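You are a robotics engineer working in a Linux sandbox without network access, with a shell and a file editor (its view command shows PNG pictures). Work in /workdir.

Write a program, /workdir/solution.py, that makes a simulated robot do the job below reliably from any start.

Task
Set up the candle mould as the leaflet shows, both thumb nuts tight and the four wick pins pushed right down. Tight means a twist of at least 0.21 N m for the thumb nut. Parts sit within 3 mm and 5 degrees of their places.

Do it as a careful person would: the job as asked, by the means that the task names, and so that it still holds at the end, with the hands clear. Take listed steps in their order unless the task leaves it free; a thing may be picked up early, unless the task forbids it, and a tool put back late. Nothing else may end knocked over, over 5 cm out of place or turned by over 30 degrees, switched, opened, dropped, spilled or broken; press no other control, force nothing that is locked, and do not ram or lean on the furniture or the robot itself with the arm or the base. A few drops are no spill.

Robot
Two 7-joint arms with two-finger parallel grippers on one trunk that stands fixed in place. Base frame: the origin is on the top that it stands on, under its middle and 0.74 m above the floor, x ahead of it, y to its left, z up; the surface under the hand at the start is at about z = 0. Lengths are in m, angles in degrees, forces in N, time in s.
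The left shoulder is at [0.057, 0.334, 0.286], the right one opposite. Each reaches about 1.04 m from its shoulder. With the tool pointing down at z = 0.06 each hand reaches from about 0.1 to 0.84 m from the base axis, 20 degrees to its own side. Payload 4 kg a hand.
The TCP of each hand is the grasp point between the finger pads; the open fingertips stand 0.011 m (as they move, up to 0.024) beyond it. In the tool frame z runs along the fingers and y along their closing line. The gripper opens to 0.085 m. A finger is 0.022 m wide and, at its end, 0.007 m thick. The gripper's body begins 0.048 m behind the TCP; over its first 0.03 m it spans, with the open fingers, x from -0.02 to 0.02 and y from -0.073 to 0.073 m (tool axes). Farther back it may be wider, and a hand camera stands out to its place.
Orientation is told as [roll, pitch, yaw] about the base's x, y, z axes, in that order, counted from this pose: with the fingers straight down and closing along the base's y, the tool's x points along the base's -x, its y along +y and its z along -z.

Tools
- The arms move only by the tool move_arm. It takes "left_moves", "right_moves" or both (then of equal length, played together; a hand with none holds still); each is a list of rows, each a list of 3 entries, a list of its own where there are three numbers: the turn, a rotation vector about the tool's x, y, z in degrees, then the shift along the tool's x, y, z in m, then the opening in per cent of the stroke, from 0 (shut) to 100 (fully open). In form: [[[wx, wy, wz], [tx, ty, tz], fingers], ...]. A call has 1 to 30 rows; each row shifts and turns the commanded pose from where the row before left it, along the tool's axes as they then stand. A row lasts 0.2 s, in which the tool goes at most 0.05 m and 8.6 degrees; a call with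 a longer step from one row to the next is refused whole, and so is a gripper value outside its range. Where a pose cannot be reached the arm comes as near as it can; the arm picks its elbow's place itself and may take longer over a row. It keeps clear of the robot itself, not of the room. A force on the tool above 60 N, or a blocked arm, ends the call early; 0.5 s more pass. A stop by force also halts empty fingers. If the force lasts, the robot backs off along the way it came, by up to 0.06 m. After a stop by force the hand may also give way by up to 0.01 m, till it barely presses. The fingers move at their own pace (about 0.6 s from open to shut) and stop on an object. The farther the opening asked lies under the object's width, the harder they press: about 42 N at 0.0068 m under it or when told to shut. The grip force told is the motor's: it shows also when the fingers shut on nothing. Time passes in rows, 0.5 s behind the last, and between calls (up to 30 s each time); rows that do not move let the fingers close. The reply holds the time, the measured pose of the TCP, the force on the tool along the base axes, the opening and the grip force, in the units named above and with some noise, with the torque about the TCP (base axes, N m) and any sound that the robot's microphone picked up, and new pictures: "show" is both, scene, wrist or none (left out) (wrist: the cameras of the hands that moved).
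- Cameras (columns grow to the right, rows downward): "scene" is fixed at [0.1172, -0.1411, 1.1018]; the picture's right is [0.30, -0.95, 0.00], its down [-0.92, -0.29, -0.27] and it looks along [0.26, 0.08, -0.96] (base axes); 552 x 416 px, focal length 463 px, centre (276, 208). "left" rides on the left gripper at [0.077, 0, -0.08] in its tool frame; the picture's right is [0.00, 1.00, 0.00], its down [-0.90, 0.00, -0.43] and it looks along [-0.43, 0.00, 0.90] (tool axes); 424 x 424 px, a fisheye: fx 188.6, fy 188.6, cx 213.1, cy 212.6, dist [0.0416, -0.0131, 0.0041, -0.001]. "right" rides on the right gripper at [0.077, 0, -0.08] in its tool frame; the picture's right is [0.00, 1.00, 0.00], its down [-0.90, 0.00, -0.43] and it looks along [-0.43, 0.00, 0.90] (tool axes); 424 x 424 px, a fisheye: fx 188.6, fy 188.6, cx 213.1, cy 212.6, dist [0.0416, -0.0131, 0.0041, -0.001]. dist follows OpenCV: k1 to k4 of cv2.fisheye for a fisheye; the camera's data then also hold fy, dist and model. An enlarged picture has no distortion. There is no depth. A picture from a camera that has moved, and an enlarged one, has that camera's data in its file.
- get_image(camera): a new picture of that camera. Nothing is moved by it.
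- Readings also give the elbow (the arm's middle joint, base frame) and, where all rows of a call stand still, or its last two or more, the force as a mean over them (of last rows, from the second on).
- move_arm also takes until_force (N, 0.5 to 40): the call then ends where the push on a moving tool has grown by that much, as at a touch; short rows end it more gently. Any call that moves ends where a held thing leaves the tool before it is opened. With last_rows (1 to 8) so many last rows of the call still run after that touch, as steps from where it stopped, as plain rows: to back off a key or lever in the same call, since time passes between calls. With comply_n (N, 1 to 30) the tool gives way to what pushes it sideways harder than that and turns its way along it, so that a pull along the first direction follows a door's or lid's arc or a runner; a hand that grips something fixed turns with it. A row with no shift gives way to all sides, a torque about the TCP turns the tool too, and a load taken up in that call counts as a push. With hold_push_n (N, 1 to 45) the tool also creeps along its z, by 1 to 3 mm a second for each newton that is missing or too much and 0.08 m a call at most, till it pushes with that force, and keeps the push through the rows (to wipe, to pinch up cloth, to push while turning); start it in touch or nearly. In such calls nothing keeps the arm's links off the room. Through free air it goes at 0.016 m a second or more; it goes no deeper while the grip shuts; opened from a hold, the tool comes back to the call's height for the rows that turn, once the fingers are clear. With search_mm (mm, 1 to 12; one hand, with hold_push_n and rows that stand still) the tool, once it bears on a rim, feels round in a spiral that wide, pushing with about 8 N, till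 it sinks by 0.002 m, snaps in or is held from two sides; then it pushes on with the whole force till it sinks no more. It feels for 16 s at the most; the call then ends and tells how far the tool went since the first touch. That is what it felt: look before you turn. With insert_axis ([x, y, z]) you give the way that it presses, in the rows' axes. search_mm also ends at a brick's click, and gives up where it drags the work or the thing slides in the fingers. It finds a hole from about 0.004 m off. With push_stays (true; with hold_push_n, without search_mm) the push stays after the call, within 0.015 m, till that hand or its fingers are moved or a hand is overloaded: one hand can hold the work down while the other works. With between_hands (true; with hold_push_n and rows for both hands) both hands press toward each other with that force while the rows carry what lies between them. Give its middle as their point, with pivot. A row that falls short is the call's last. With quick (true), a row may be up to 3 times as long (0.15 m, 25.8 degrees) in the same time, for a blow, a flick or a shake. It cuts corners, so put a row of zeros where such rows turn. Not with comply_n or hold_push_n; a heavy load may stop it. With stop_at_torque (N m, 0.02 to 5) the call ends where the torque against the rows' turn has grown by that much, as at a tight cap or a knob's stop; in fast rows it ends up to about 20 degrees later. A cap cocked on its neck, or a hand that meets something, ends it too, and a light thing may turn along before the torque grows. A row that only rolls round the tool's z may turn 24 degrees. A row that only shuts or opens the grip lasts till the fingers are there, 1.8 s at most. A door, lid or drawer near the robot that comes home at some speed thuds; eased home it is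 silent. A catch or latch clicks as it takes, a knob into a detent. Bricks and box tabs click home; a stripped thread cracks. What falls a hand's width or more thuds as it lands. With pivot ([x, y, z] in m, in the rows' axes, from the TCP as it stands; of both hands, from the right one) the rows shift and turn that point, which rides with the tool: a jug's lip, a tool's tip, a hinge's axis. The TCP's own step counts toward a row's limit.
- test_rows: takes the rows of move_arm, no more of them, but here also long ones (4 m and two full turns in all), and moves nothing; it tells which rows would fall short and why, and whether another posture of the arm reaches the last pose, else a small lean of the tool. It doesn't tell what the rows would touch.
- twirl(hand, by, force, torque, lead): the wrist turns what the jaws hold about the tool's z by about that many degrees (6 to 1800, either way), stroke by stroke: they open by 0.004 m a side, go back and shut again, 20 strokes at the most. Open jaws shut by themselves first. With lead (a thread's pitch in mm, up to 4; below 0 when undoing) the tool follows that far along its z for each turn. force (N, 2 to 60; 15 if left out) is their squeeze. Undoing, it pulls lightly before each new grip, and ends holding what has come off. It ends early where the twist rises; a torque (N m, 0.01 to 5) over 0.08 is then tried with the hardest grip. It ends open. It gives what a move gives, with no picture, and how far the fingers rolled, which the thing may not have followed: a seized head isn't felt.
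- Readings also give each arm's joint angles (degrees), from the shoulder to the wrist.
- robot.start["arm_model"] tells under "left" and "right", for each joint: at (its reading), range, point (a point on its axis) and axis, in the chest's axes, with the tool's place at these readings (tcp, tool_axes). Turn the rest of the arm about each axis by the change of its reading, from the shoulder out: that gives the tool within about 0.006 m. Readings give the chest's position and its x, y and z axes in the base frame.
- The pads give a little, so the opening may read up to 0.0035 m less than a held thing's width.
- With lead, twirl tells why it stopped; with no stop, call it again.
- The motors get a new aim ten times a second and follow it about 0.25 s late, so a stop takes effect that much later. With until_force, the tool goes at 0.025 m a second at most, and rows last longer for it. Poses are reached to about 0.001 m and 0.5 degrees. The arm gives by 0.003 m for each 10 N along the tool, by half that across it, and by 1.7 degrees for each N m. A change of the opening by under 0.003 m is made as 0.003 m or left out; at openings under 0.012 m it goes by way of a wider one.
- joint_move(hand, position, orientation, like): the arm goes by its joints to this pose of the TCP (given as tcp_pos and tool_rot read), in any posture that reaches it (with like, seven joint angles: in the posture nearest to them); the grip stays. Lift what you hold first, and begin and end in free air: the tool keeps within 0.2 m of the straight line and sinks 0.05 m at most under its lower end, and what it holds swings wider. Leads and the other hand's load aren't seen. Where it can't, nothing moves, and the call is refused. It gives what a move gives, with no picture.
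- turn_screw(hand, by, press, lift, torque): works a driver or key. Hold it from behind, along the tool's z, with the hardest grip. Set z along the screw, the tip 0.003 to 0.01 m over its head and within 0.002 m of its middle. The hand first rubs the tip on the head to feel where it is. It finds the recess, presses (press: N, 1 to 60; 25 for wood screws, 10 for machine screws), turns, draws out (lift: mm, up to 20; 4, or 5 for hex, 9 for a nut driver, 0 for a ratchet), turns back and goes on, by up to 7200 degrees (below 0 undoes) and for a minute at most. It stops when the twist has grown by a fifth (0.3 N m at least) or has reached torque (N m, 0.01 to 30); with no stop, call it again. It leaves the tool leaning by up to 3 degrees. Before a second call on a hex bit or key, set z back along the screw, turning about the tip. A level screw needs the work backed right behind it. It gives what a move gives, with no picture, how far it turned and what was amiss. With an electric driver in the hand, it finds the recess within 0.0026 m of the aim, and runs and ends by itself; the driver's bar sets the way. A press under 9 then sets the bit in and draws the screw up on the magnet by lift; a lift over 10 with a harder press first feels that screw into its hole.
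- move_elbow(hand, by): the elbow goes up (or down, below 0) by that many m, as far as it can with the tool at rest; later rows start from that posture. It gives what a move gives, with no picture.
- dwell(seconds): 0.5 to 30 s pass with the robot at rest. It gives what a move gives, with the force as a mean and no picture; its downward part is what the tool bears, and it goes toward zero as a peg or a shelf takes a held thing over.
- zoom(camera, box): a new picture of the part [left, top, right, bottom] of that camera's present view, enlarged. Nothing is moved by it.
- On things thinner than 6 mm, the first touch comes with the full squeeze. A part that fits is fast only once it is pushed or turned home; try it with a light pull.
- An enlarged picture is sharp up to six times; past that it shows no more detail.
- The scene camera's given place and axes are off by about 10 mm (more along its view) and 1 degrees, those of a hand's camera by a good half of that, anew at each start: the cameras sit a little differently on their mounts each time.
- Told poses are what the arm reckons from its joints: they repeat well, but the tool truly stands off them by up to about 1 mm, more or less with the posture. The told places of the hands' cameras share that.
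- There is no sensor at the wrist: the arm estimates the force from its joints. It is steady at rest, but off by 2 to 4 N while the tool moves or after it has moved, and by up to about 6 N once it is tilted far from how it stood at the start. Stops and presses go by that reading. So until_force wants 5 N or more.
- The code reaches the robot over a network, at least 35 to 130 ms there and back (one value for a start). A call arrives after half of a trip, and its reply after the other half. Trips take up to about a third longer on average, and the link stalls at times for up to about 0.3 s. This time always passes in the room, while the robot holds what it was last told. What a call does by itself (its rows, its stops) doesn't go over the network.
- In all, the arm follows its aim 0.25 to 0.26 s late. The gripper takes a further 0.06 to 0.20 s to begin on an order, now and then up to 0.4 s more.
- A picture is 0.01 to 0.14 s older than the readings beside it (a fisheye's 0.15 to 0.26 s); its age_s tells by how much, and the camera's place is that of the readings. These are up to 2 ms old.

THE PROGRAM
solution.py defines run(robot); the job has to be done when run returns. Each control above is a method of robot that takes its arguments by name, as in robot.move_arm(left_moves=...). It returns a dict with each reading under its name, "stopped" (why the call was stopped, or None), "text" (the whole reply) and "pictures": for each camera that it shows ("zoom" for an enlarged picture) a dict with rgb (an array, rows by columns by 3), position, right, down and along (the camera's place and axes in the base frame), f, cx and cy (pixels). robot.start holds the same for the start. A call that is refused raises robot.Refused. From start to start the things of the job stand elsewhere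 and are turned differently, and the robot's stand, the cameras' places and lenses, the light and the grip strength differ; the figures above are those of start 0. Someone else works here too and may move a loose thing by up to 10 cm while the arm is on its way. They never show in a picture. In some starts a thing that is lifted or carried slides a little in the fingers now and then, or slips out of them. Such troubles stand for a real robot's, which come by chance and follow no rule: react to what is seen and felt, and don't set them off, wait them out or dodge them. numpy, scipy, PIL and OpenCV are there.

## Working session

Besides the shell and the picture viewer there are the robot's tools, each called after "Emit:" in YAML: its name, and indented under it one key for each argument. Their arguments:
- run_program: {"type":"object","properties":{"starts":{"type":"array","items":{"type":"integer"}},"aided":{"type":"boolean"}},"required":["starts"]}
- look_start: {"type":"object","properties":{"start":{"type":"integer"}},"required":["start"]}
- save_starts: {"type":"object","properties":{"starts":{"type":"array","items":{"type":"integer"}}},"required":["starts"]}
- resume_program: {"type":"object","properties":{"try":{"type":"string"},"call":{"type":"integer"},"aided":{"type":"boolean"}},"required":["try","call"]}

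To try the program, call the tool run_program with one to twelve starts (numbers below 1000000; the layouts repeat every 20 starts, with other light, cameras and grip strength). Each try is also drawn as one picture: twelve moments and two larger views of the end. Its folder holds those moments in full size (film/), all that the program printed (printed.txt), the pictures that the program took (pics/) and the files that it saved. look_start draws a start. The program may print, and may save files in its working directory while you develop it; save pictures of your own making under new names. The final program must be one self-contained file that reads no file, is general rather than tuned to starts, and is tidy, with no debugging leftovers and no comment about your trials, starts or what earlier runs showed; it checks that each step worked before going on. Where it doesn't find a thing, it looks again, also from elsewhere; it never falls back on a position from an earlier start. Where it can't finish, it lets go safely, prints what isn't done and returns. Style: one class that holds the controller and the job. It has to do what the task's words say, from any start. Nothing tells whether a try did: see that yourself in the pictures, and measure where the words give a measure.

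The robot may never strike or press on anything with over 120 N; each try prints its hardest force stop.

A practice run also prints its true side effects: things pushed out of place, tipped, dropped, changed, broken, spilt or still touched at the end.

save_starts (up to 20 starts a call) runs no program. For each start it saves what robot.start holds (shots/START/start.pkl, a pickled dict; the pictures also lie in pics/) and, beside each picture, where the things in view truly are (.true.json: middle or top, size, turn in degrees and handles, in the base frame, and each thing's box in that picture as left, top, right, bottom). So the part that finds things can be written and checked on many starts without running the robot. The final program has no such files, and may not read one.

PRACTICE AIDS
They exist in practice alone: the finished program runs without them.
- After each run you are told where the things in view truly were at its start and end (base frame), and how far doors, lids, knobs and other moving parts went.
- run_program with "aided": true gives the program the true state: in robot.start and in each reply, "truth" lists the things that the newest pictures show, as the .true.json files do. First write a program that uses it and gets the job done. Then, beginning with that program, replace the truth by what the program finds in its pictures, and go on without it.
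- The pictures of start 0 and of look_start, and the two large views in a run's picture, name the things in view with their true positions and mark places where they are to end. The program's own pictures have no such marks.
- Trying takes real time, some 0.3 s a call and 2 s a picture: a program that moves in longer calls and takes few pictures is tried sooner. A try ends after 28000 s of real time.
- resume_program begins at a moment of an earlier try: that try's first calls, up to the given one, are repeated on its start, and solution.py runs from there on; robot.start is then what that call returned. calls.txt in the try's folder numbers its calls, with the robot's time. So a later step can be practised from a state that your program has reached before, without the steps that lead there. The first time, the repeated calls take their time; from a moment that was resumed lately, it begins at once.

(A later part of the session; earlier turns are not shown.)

Emit:
run_program:
  starts: [329,330,331,332,333,334,335,336,337]

```text
start 329: the program ran to its end; ended at 1424 s after 744 calls; force stops 0; side effects: none; picture: runs/035_start329/film.png
truly, at the start (base frame, m): mould base middle [0.365, 0.34, 0.083], turned -89.0 degrees; silicone plug middle [0.17, 0.42, 0.013], turned 154.0 degrees; mould tube middle [0.221, 0.501, 0.045], turned -88.0 degrees; wick pin middle [0.441, 0.108, 0.084], turned -90.0 degrees; silicone plug middle [0.329, 0.578, 0.013], turned -82.0 degrees; mould tube middle [0.386, 0.706, 0.045], turned -81.0 degrees; wick pin middle [0.441, 0.069, 0.084], turned -90.0 degrees; silicone plug middle [0.44, 0.631, 0.013], turned 6.0 degrees; mould tube middle [0.209, 0.64, 0.045], turned -42.0 degrees; wick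 pin middle [0.441, 0.03, 0.084], turned -90.0 degrees; silicone plug middle [0.414, 0.544, 0.013], turned -74.0 degrees; mould tube middle [0.566, 0.649, 0.045], turned -166.0 degrees; wick pin middle [0.441, -0.009, 0.084], turned -90.0 degrees; pouring plate middle [0.076, 0.569, 0.007], turned 84.0 degrees; pin guide bar middle [0.474, 0.348, 0.017], turned -89.0 degrees; spacer middle [0.292, 0.016, 0.01], turned -124.0 degrees
truly, at the end (base frame, m): mould base middle [0.365, 0.34, 0.083], turned -89.0 degrees; silicone plug middle [0.364, 0.429, 0.025], turned 115.0 degrees; mould tube middle [0.368, 0.25, 0.071], turned -135.0 degrees; wick pin middle [0.368, 0.25, 0.096], turned -76.0 degrees; silicone plug middle [0.365, 0.369, 0.025], turned -101.0 degrees; mould tube middle [0.366, 0.309, 0.071], turned -89.0 degrees; wick pin middle [0.366, 0.31, 0.096], turned -68.0 degrees; silicone plug middle [0.367, 0.25, 0.025], turned -30.0 degrees; mould tube middle [0.365, 0.369, 0.071], turned -152.0 degrees; wick pin middle [0.365, 0.37, 0.096], turned -60.0 degrees; silicone plug middle [0.366, 0.309, 0.025], turned -112.0 degrees; mould tube middle [0.364, 0.429, 0.071], turned -145.0 degrees; wick pin middle [0.364, 0.43, 0.096], turned 1.0 degrees; pouring plate middle [0.365, 0.34, 0.117], turned 91.0 degrees; pin guide bar middle [0.366, 0.34, 0.149], turned -89.0 degrees; spacer middle [0.363, 0.478, 0.134], turned 101.0 degrees

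start 330: the program ran to its end; ended at 1472 s after 780 calls; force stops 0; side effects: none; picture: runs/035_start330/film.png
truly, at the start (base frame, m): mould base middle [0.356, 0.035, 0.083], turned -87.0 degrees; silicone plug middle [0.431, 0.349, 0.013], turned 18.0 degrees; mould tube middle [0.322, 0.267, 0.045], turned 55.0 degrees; wick pin middle [0.441, -0.192, 0.084], turned -90.0 degrees; silicone plug middle [0.184, 0.062, 0.013], turned -87.0 degrees; mould tube middle [0.33, 0.372, 0.045], turned 98.0 degrees; wick pin middle [0.441, -0.231, 0.084], turned -90.0 degrees; silicone plug middle [0.485, 0.42, 0.013], turned 75.0 degrees; mould tube middle [0.565, 0.315, 0.045], turned 92.0 degrees; wick pin middle [0.441, -0.27, 0.084], turned -90.0 degrees; silicone plug middle [0.4, 0.275, 0.013], turned 149.0 degrees; mould tube middle [0.171, 0.329, 0.045], turned -99.0 degrees; wick pin middle [0.442, -0.309, 0.084], turned -90.0 degrees; pouring plate middle [0.255, 0.05, 0.019], turned -90.0 degrees; pin guide bar middle [0.475, 0.05, 0.017], turned -90.0 degrees; spacer middle [0.164, -0.088, 0.01], turned 19.0 degrees
truly, at the end (base frame, m): mould base middle [0.356, 0.035, 0.083], turned -87.0 degrees; silicone plug middle [0.355, 0.064, 0.025], turned 11.0 degrees; mould tube middle [0.361, -0.056, 0.071], turned 49.0 degrees; wick pin middle [0.358, 0.004, 0.096], turned -64.0 degrees; silicone plug middle [0.357, 0.004, 0.025], turned -50.0 degrees; mould tube middle [0.355, 0.064, 0.071], turned 91.0 degrees; wick pin middle [0.361, -0.055, 0.096], turned -87.0 degrees; silicone plug middle [0.351, 0.125, 0.025], turned 50.0 degrees; mould tube middle [0.357, 0.003, 0.071], turned 36.0 degrees; wick pin middle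 [0.355, 0.065, 0.096], turned -66.0 degrees; silicone plug middle [0.361, -0.056, 0.025], turned 152.0 degrees; mould tube middle [0.351, 0.124, 0.071], turned -135.0 degrees; wick pin middle [0.352, 0.125, 0.097], turned -40.0 degrees; pouring plate middle [0.356, 0.034, 0.118], turned -87.0 degrees; pin guide bar middle [0.356, 0.035, 0.149], turned -87.0 degrees; spacer middle [0.364, -0.103, 0.133], turned 20.0 degrees

start 331: the program ran to its end; ended at 1459 s after 803 calls; force stops 0; side effects: none; picture: runs/035_start331/film.png
truly, at the start (base frame, m): mould base middle [0.366, -0.022, 0.083], turned -89.0 degrees; silicone plug middle [0.268, 0.232, 0.013], turned 139.0 degrees; mould tube middle [0.527, 0.263, 0.045], turned 113.0 degrees; wick pin middle [0.441, -0.292, 0.084], turned -90.0 degrees; silicone plug middle [0.23, 0.152, 0.013], turned 54.0 degrees; mould tube middle [0.211, 0.358, 0.045], turned -56.0 degrees; wick pin middle [0.441, -0.331, 0.084], turned -90.0 degrees; silicone plug middle [0.397, 0.282, 0.013], turned -74.0 degrees; mould tube middle [0.312, 0.326, 0.045], turned -100.0 degrees; wick pin middle [0.442, -0.37, 0.084], turned -90.0 degrees; silicone plug middle [0.133, 0.193, 0.013], turned 69.0 degrees; mould tube middle [0.398, 0.211, 0.045], turned -124.0 degrees; wick pin middle [0.442, -0.409, 0.084], turned -90.0 degrees; pouring plate middle [0.201, -0.051, 0.015], turned 58.0 degrees; pin guide bar middle [0.475, -0.05, 0.017], turned -90.0 degrees; spacer middle [0.4, -0.306, 0.01], turned -78.0 degrees
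truly, at the end (base frame, m): mould base middle [0.366, -0.022, 0.083], turned -89.0 degrees; silicone plug middle [0.366, 0.069, 0.025], turned 129.0 degrees; mould tube middle [0.365, 0.008, 0.071], turned 105.0 degrees; wick pin middle [0.367, -0.112, 0.096], turned -85.0 degrees; silicone plug middle [0.366, -0.052, 0.025], turned 46.0 degrees; mould tube middle [0.366, 0.069, 0.071], turned -46.0 degrees; wick pin middle [0.367, -0.052, 0.096], turned -89.0 degrees; silicone plug middle [0.367, -0.112, 0.025], turned -125.0 degrees; mould tube middle [0.366, -0.052, 0.071], turned -110.0 degrees; wick pin middle [0.366, 0.008, 0.096], turned -89.0 degrees; silicone plug middle [0.366, 0.009, 0.025], turned 60.0 degrees; mould tube middle [0.367, -0.112, 0.071], turned 146.0 degrees; wick pin middle [0.366, 0.069, 0.096], turned 21.0 degrees; pouring plate middle [0.366, -0.022, 0.117], turned 90.0 degrees; pin guide bar middle [0.366, -0.021, 0.149], turned -90.0 degrees; spacer middle [0.365, 0.116, 0.134], turned -17.0 degrees

start 332: the program ran to its end; ended at 1427 s after 767 calls; force stops 0; side effects: none; picture: runs/035_start332/film.png
truly, at the start (base frame, m): mould base middle [0.365, -0.069, 0.083], turned -85.0 degrees; silicone plug middle [0.381, 0.256, 0.013], turned -53.0 degrees; mould tube middle [0.411, 0.343, 0.045], turned -66.0 degrees; wick pin middle [0.441, -0.292, 0.084], turned -90.0 degrees; silicone plug middle [0.203, 0.211, 0.013], turned -87.0 degrees; mould tube middle [0.235, 0.147, 0.045], turned 128.0 degrees; wick pin middle [0.441, -0.331, 0.084], turned -90.0 degrees; silicone plug middle [0.562, 0.124, 0.013], turned -64.0 degrees; mould tube middle [0.311, 0.166, 0.045], turned -175.0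 degrees; wick pin middle [0.441, -0.37, 0.084], turned -90.0 degrees; silicone plug middle [0.543, 0.277, 0.013], turned 134.0 degrees; mould tube middle [0.057, 0.187, 0.045], turned 106.0 degrees; wick pin middle [0.441, -0.409, 0.084], turned -90.0 degrees; pouring plate middle [0.144, -0.042, 0.007], turned 92.0 degrees; pin guide bar middle [0.475, -0.05, 0.017], turned -90.0 degrees; spacer middle [0.315, -0.381, 0.01], turned 32.0 degrees
truly, at the end (base frame, m): mould base middle [0.364, -0.069, 0.083], turned -85.0 degrees; silicone plug middle [0.362, -0.039, 0.025], turned -58.0 degrees; mould tube middle [0.357, 0.02, 0.071], turned -71.0 degrees; wick pin middle [0.367, -0.099, 0.096], turned -86.0 degrees; silicone plug middle [0.357, 0.021, 0.025], turned -132.0 degrees; mould tube middle [0.372, -0.158, 0.071], turned 122.0 degrees; wick pin middle [0.362, -0.039, 0.096], turned -86.0 degrees; silicone plug middle [0.372, -0.159, 0.025], turned -69.0 degrees; mould tube middle [0.367, -0.099, 0.071], turned 171.0 degrees; wick pin middle [0.372, -0.159, 0.096], turned -84.0 degrees; silicone plug middle [0.367, -0.099, 0.025], turned 110.0 degrees; mould tube middle [0.362, -0.039, 0.071], turned 21.0 degrees; wick pin middle [0.357, 0.021, 0.096], turned -85.0 degrees; pouring plate middle [0.365, -0.069, 0.117], turned 95.0 degrees; pin guide bar middle [0.365, -0.069, 0.149], turned -85.0 degrees; spacer middle [0.377, -0.206, 0.133], turned 88.0 degrees

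start 333: the program ran to its end; ended at 1792 s after 946 calls; force stops 0; side effects: none; picture: runs/035_start333/film.png
truly, at the start (base frame, m): mould base middle [0.392, 0.076, 0.083], turned -92.0 degrees; silicone plug middle [0.17, 0.105, 0.013], turned 102.0 degrees; mould tube middle [0.378, 0.389, 0.045], turned 7.0 degrees; wick pin middle [0.441, -0.192, 0.084], turned -90.0 degrees; silicone plug middle [0.182, 0.35, 0.013], turned -161.0 degrees; mould tube middle [0.532, 0.417, 0.045], turned 14.0 degrees; wick pin middle [0.441, -0.231, 0.084], turned -90.0 degrees; silicone plug middle [0.305, 0.463, 0.013], turned 166.0 degrees; mould tube middle [0.268, 0.334, 0.045], turned 105.0 degrees; wick pin middle [0.441, -0.27, 0.084], turned -90.0 degrees; silicone plug middle [0.345, 0.316, 0.013], turned -99.0 degrees; mould tube middle [0.45, 0.455, 0.045], turned 122.0 degrees; wick pin middle [0.441, -0.309, 0.084], turned -90.0 degrees; pouring plate middle [0.255, 0.05, 0.019], turned -90.0 degrees; pin guide bar middle [0.469, 0.053, 0.017], turned -91.0 degrees; spacer middle [0.342, -0.336, 0.01], turned -42.0 degrees
truly, at the end (base frame, m): mould base middle [0.392, 0.076, 0.083], turned -92.0 degrees; silicone plug middle [0.391, 0.045, 0.025], turned 151.0 degrees; mould tube middle [0.391, 0.045, 0.071], turned -16.0 degrees; wick pin middle [0.391, 0.046, 0.096], turned -76.0 degrees; silicone plug middle [0.395, 0.166, 0.025], turned 103.0 degrees; mould tube middle [0.388, -0.015, 0.071], turned -96.0 degrees; wick pin middle [0.388, -0.014, 0.096], turned -81.0 degrees; silicone plug middle [0.393, 0.105, 0.025], turned 164.0 degrees; mould tube middle [0.396, 0.166, 0.071], turned -82.0 degrees; wick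 pin middle [0.393, 0.106, 0.096], turned -43.0 degrees; silicone plug middle [0.388, -0.014, 0.025], turned -95.0 degrees; mould tube middle [0.393, 0.105, 0.071], turned 69.0 degrees; wick pin middle [0.395, 0.166, 0.097], turned 2.0 degrees; pouring plate middle [0.392, 0.075, 0.118], turned -92.0 degrees; pin guide bar middle [0.392, 0.076, 0.149], turned -92.0 degrees; spacer middle [0.396, 0.213, 0.134], turned -60.0 degrees

start 334: the program ran to its end; ended at 1526 s after 770 calls; force stops 0; side effects: none; picture: runs/035_start334/film.png
truly, at the start (base frame, m): mould base middle [0.388, -0.049, 0.083], turned 86.0 degrees; silicone plug middle [0.186, 0.076, 0.013], turned 60.0 degrees; mould tube middle [0.453, 0.255, 0.045], turned -154.0 degrees; wick pin middle [0.441, -0.292, 0.084], turned -90.0 degrees; silicone plug middle [0.151, 0.248, 0.013], turned -56.0 degrees; mould tube middle [0.314, 0.253, 0.045], turned -87.0 degrees; wick pin middle [0.441, -0.331, 0.084], turned -90.0 degrees; silicone plug middle [0.112, 0.014, 0.013], turned -48.0 degrees; mould tube middle [0.455, 0.172, 0.045], turned -64.0 degrees; wick pin middle [0.441, -0.37, 0.084], turned -90.0 degrees; silicone plug middle [0.517, 0.338, 0.013], turned -85.0 degrees; mould tube middle [0.236, 0.356, 0.045], turned 95.0 degrees; wick pin middle [0.441, -0.409, 0.084], turned -90.0 degrees; pouring plate middle [0.255, -0.05, 0.019], turned -90.0 degrees; pin guide bar middle [0.475, -0.05, 0.017], turned -90.0 degrees; spacer middle [0.447, -0.495, 0.01], turned -56.0 degrees
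truly, at the end (base frame, m): mould base middle [0.387, -0.049, 0.083], turned 86.0 degrees; silicone plug middle [0.386, -0.079, 0.025], turned 106.0 degrees; mould tube middle [0.389, -0.019, 0.071], turned -169.0 degrees; wick pin middle [0.382, -0.138, 0.096], turned -53.0 degrees; silicone plug middle [0.393, 0.041, 0.025], turned -70.0 degrees; mould tube middle [0.381, -0.139, 0.071], turned -101.0 degrees; wick pin middle [0.386, -0.079, 0.096], turned -39.0 degrees; silicone plug middle [0.389, -0.019, 0.025], turned 9.0 degrees; mould tube middle [0.385, -0.079, 0.071], turned -68.0 degrees; wick pin middle [0.39, -0.02, 0.096], turned -84.0 degrees; silicone plug middle [0.381, -0.139, 0.025], turned -89.0 degrees; mould tube middle [0.393, 0.041, 0.071], turned 101.0 degrees; wick pin middle [0.394, 0.041, 0.096], turned -44.0 degrees; pouring plate middle [0.388, -0.049, 0.117], turned -94.0 degrees; pin guide bar middle [0.388, -0.049, 0.148], turned -94.0 degrees; spacer middle [0.378, -0.186, 0.133], turned -65.0 degrees

start 335: the program ran to its end; ended at 1467 s after 764 calls; force stops 0; side effects: none; picture: runs/035_start335/film.png
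truly, at the start (base frame, m): mould base middle [0.353, 0.11, 0.083], turned 93.0 degrees; silicone plug middle [0.145, 0.08, 0.013], turned 87.0 degrees; mould tube middle [0.494, 0.46, 0.045], turned -80.0 degrees; wick pin middle [0.441, -0.092, 0.084], turned -90.0 degrees; silicone plug middle [0.086, 0.249, 0.013], turned -81.0 degrees; mould tube middle [0.328, 0.308, 0.045], turned 179.0 degrees; wick pin middle [0.441, -0.131, 0.084], turned -90.0 degrees; silicone plug middle [0.35, 0.388, 0.013], turned -161.0 degrees; mould tube middle [0.346, 0.56, 0.045], turned -157.0 degrees; wick pin middle [0.441, -0.17, 0.084], turned -90.0 degrees; silicone plug middle [0.449, 0.347, 0.013], turned 34.0 degrees; mould tube middle [0.292, 0.463, 0.045], turned 144.0 degrees; wick pin middle [0.441, -0.209, 0.084], turned -90.0 degrees; pouring plate middle [0.255, 0.15, 0.019], turned -90.0 degrees; pin guide bar middle [0.475, 0.15, 0.017], turned -90.0 degrees; spacer middle [0.64, -0.066, 0.01], turned -68.0 degrees
truly, at the end (base frame, m): mould base middle [0.353, 0.11, 0.083], turned 93.0 degrees; silicone plug middle [0.355, 0.08, 0.025], turned 139.0 degrees; mould tube middle [0.357, 0.021, 0.071], turned -87.0 degrees; wick pin middle [0.358, 0.021, 0.096], turned -87.0 degrees; silicone plug middle [0.349, 0.2, 0.025], turned -89.0 degrees; mould tube middle [0.355, 0.08, 0.071], turned 121.0 degrees; wick pin middle [0.355, 0.081, 0.096], turned -47.0 degrees; silicone plug middle [0.357, 0.02, 0.025], turned 131.0 degrees; mould tube middle [0.348, 0.2, 0.071], turned 156.0 degrees; wick pin middle [0.352, 0.14, 0.096], turned -46.0 degrees; silicone plug middle [0.351, 0.14, 0.025], turned -53.0 degrees; mould tube middle [0.351, 0.14, 0.071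], turned 137.0 degrees; wick pin middle [0.35, 0.2, 0.096], turned -47.0 degrees; pouring plate middle [0.353, 0.11, 0.117], turned -87.0 degrees; pin guide bar middle [0.354, 0.11, 0.149], turned -87.0 degrees; spacer middle [0.36, -0.027, 0.133], turned 66.0 degrees

start 336: the program ran to its end; ended at 1660 s after 883 calls; force stops 0; side effects: none; picture: runs/035_start336/film.png
truly, at the start (base frame, m): mould base middle [0.349, 0.069, 0.083], turned -87.0 degrees; silicone plug middle [0.271, 0.364, 0.013], turned 123.0 degrees; mould tube middle [0.368, 0.311, 0.045], turned -41.0 degrees; wick pin middle [0.441, -0.192, 0.084], turned -90.0 degrees; silicone plug middle [0.634, 0.285, 0.013], turned -22.0 degrees; mould tube middle [0.068, 0.222, 0.045], turned 117.0 degrees; wick pin middle [0.441, -0.231, 0.084], turned -90.0 degrees; silicone plug middle [0.162, 0.035, 0.013], turned -146.0 degrees; mould tube middle [0.231, 0.271, 0.045], turned 102.0 degrees; wick pin middle [0.441, -0.27, 0.084], turned -90.0 degrees; silicone plug middle [0.177, 0.193, 0.013], turned -39.0 degrees; mould tube middle [0.492, 0.293, 0.045], turned 177.0 degrees; wick pin middle [0.442, -0.309, 0.084], turned -90.0 degrees; pouring plate middle [0.255, 0.05, 0.019], turned -90.0 degrees; pin guide bar middle [0.463, 0.054, 0.017], turned -84.0 degrees; spacer middle [0.431, -0.423, 0.01], turned -117.0 degrees
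truly, at the end (base frame, m): mould base middle [0.349, 0.069, 0.083], turned -87.0 degrees; silicone plug middle [0.348, 0.099, 0.025], turned 35.0 degrees; mould tube middle [0.35, 0.039, 0.071], turned -48.0 degrees; wick pin middle [0.351, 0.04, 0.096], turned -87.0 degrees; silicone plug middle [0.345, 0.159, 0.025], turned -59.0 degrees; mould tube middle [0.345, 0.159, 0.071], turned 71.0 degrees; wick pin middle [0.348, 0.1, 0.096], turned -87.0 degrees; silicone plug middle [0.354, -0.02, 0.025], turned -103.0 degrees; mould tube middle [0.353, -0.02, 0.071], turned 44.0 degrees; wick pin middle [0.354, -0.02, 0.096], turned -86.0 degrees; silicone plug middle [0.351, 0.039, 0.025], turned -97.0 degrees; mould tube middle [0.348, 0.099, 0.071], turned 170.0 degrees; wick pin middle [0.345, 0.16, 0.096], turned -74.0 degrees; pouring plate middle [0.349, 0.069, 0.117], turned -87.0 degrees; pin guide bar middle [0.35, 0.07, 0.149], turned -87.0 degrees; spacer middle [0.356, -0.068, 0.133], turned -115.0 degrees

start 337: the program ran to its end; ended at 1471 s after 780 calls; force stops 0; side effects: none; picture: runs/035_start337/film.png
truly, at the start (base frame, m): mould base middle [0.273, 0.011, 0.083], turned -84.0 degrees; silicone plug middle [0.057, 0.126, 0.013], turned 16.0 degrees; mould tube middle [0.155, 0.365, 0.045], turned -171.0 degrees; wick pin middle [0.341, -0.242, 0.084], turned -90.0 degrees; silicone plug middle [0.158, 0.228, 0.013], turned -108.0 degrees; mould tube middle [0.076, -0.052, 0.045], turned 103.0 degrees; wick pin middle [0.341, -0.281, 0.084], turned -90.0 degrees; silicone plug middle [0.533, 0.259, 0.013], turned -130.0 degrees; mould tube middle [0.382, 0.264, 0.045], turned 116.0 degrees; wick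 pin middle [0.342, -0.32, 0.084], turned -90.0 degrees; silicone plug middle [0.294, 0.315, 0.013], turned -66.0 degrees; mould tube middle [0.344, 0.383, 0.045], turned -25.0 degrees; wick pin middle [0.342, -0.359, 0.084], turned -90.0 degrees; pouring plate middle [0.155, 0.0, 0.019], turned -90.0 degrees; pin guide bar middle [0.375, 0.0, 0.017], turned -90.0 degrees; spacer middle [0.23, -0.443, 0.01], turned -97.0 degrees
truly, at the end (base frame, m): mould base middle [0.273, 0.011, 0.083], turned -84.0 degrees; silicone plug middle [0.276, -0.019, 0.025], turned -39.0 degrees; mould tube middle [0.264, 0.1, 0.071], turned 152.0 degrees; wick pin middle [0.283, -0.078, 0.096], turned -73.0 degrees; silicone plug middle [0.283, -0.078, 0.025], turned -161.0 degrees; mould tube middle [0.27, 0.041, 0.071], turned 110.0 degrees; wick pin middle [0.277, -0.018, 0.096], turned -33.0 degrees; silicone plug middle [0.27, 0.042, 0.025], turned -130.0 degrees; mould tube middle [0.283, -0.079, 0.071], turned 73.0 degrees; wick pin middle [0.27, 0.041, 0.096], turned -78.0 degrees; silicone plug middle [0.264, 0.101, 0.025], turned -80.0 degrees; mould tube middle [0.277, -0.019, 0.071], turned -138.0 degrees; wick pin middle [0.264, 0.101, 0.096], turned 36.0 degrees; pouring plate middle [0.273, 0.011, 0.117], turned -84.0 degrees; pin guide bar middle [0.274, 0.012, 0.149], turned -84.0 degrees; spacer middle [0.259, 0.149, 0.134], turned -100.0 degrees
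```

```bash
cd /workdir && md5sum solution.py && for s in 329 330 331 332 333 334 335 336 337; do echo "== $s: printed: $(cat runs/035_start$s/printed.txt | head -c 300)"; done; ls runs/035_start329 runs/035_start329/film; tail -5 runs/035_start329/calls.txt | cut -c1-250; grep -i twirl runs/035_start329/calls.txt | cut -c1-250
```

```text
02cbe5f978319e8c4473dbe63f3eea7e  solution.py
== 329: printed: 
== 330: printed: 
== 331: printed: 
== 332: printed: 
== 333: printed: 
== 334: printed: 
== 335: printed: 
== 336: printed: 
== 337: printed: 
runs/035_start329:
calls.txt
film
film.png
pics
printed.txt
solution.py

runs/035_start329/film:
00_0s.png
01_48s.png
02_102s.png
03_136s.png
04_201s.png
05_298s.png
06_410s.png
07_561s.png
08_844s.png
09_998s.png
10_1226s.png
11_1424s.png
740 1416.7 s move_arm
741 1417.7 s move_arm
742 1418.5 s move_arm
743 1422.4 s joint_move
744 1423.5 s dwell
492 705.6 s twirl
499 770.7 s twirl
502 843.7 s twirl
505 882.9 s twirl
508 896.7 s twirl
561 1032.5 s twirl
568 1100.4 s twirl
571 1163.8 s twirl
574 1192.5 s twirl
577 1205.1 s twirl
```

View /workdir/runs/035_start329/film.png

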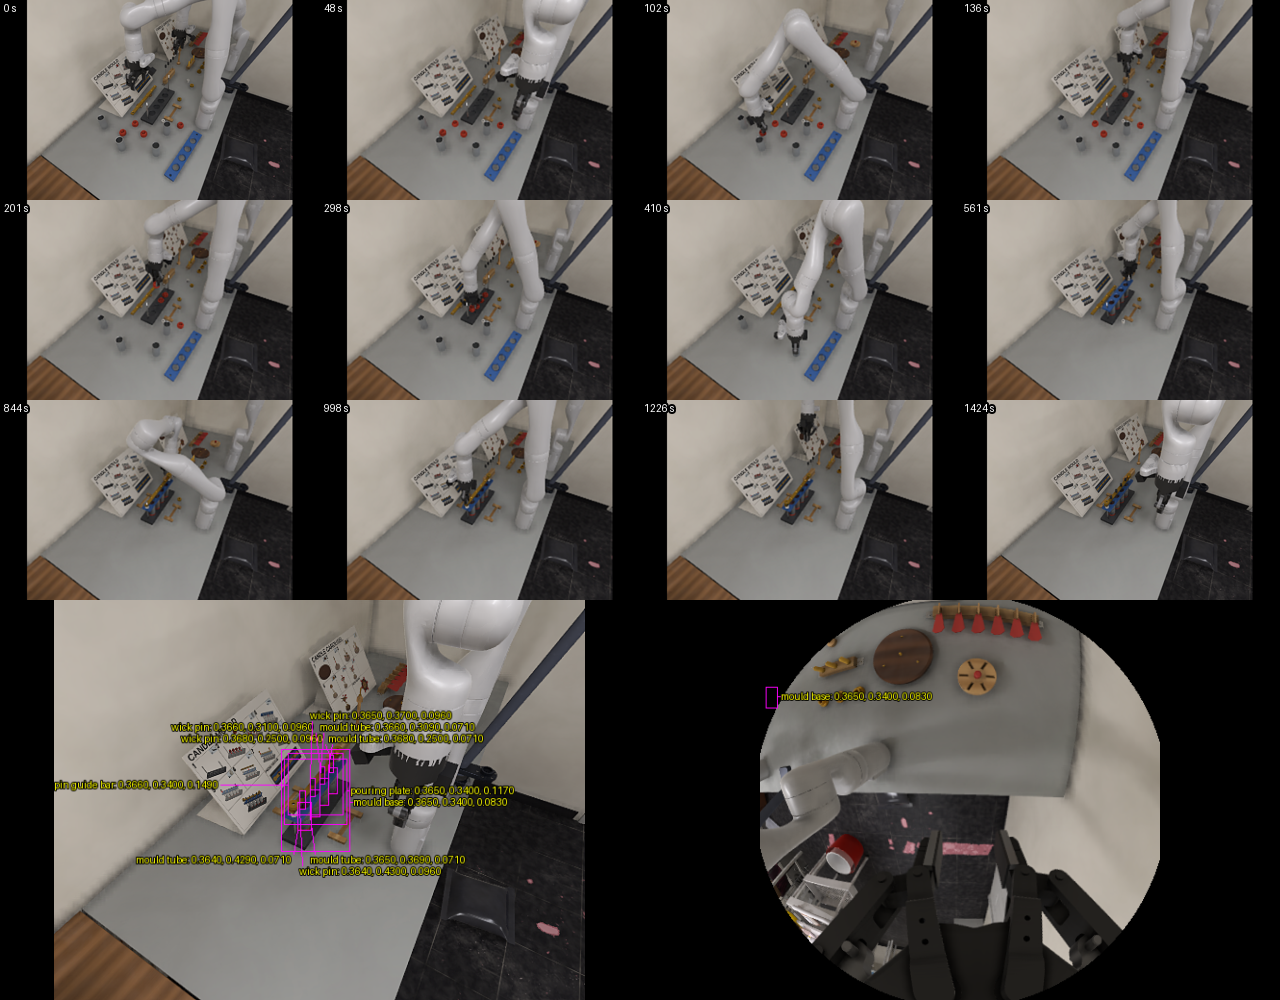

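```bash
cd /workdir && ls runs/035_start329/pics | wc -l; ls runs/035_start329/pics | tail -6; sed -n 505,513p runs/035_start329/calls.txt; for s in 329 330 331 332 333 334 335 336 337; do echo "$s twirls: $(grep twirl runs/035_start$s/calls.txt | awk '{printf "%s ",$1}')  get_image: $(grep get_image runs/035_start$s/calls.txt | awk '{printf "%s ",$1}')"; done
```

```text
532
783_zoom.json
783_zoom.png
786_zoom.json
786_zoom.png
790_zoom.json
790_zoom.png
505 882.9 s twirl
506 883.0 s zoom
507 884.3 s move_arm
508 896.7 s twirl
509 896.8 s zoom
510 898.1 s move_arm
511 898.9 s move_arm
512 903.0 s move_arm
513 907.1 s joint_move
329 twirls: 492 499 502 505 508 561 568 571 574 577   get_image: 31 38 50 63 73 
330 twirls: 517 524 527 530 533 592 599 602 605   get_image: 31 38 50 62 339 353 
331 twirls: 568 575 578 581 584 611 618 621 624 627   get_image: 31 38 50 62 86 96 383 397 
332 twirls: 517 524 527 530 533 579 586 589 592 595   get_image: 31 38 50 62 116 126 
333 twirls: 714 721 724 727 730 757 764 767 770   get_image: 32 39 51 63 189 199 230 240 286 296 
334 twirls: 526 533 536 539 542 545 576 583 586 589 592 595   get_image: 31 38 50 62 
335 twirls: 536 543 546 549 552 579 586 589 592   get_image: 31 38 50 62 86 96 
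336 twirls: 622 629 632 635 638 685 692 695 698 701   get_image: 31 38 50 62 75 100 137 
337 twirls: 548 555 558 561 564 592 599 602 605   get_image: 32 39 51 63 73 
```

```bash
cd /workdir && cat > dev/nutsheet.py <<'E'
"""Contact sheet of a tidy run: the look after the last twirl of each nut, and the last pin's look."""
import sys,glob,cv2,numpy as np
rows=[]
for d in sys.argv[1:]:
    calls=[l.split() for l in open(d+'/calls.txt') if l[0].isdigit()]
    shots=[int(c[0]) for c in calls if c[3] in('zoom','get_image')]
    files=sorted(glob.glob(d+'/pics/*.png'),key=lambda f:int(f.split('/')[-1].split('_')[0]))
    files=files[-len(shots):]
    tw=[int(c[0]) for c in calls if c[3]=='twirl']
    last=[t for t,n in zip(tw,tw[1:]+[1e9]) if n-t>15]
    pick=[next(k for k,n in enumerate(shots) if n>t) for t in last][-2:]+[len(shots)-1]
    ims=[cv2.resize(cv2.imread(files[k]),(200,200)) for k in pick]
    while len(ims)<3: ims.append(np.zeros((200,200,3),np.uint8))
    im=np.hstack(ims); cv2.putText(im,d[-3:],(3,16),0,.6,(255,255,255),2); rows.append(im)
while len(rows)%2: rows.append(rows[0]*0)
cv2.imwrite('v/a.png',np.vstack([np.hstack(rows[k:k+2]) for k in range(0,len(rows),2)]))
E
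python dev/nutsheet.py runs/035_start3*
```

```text
(no output)
```

View /workdir/v/a.png

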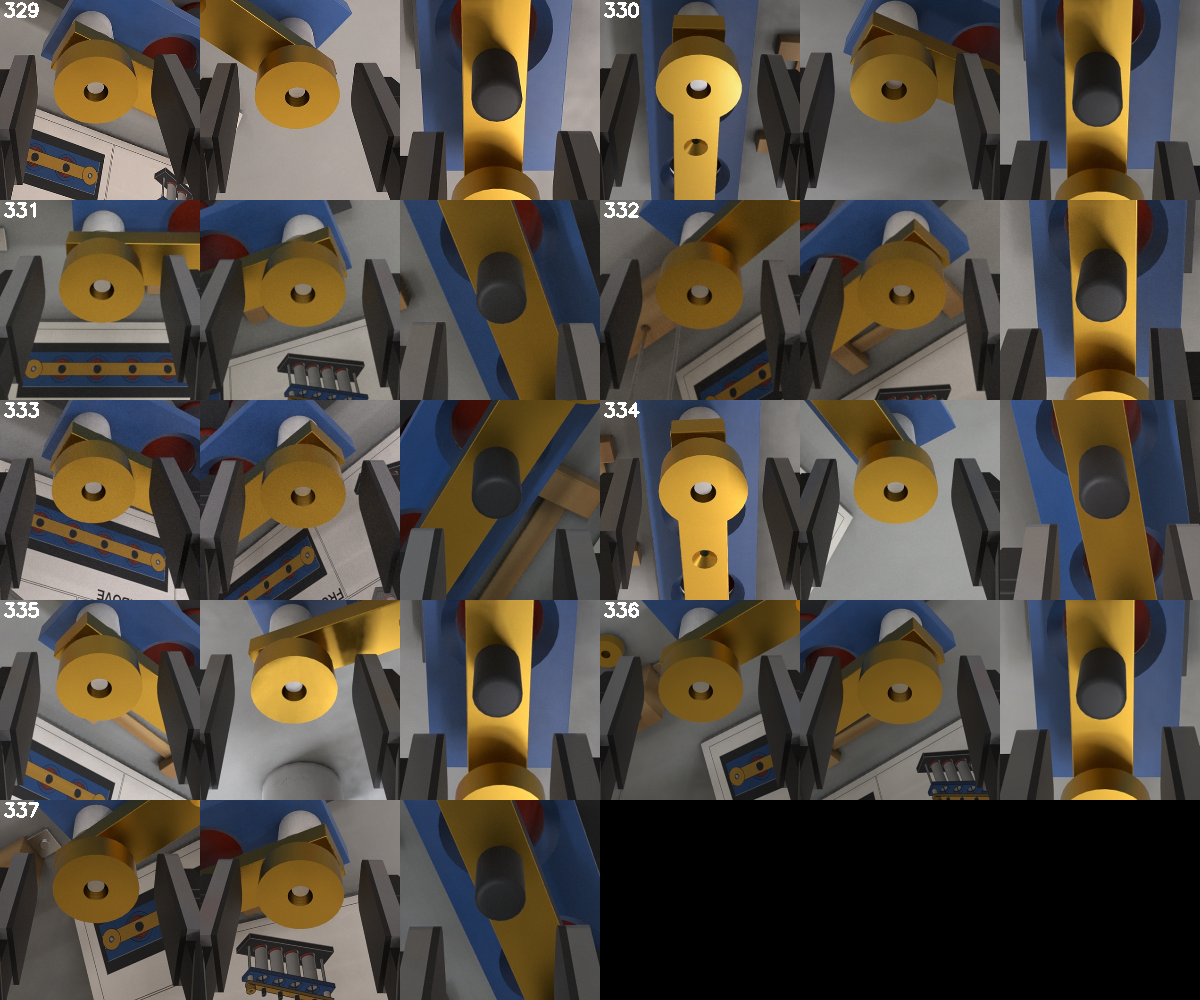

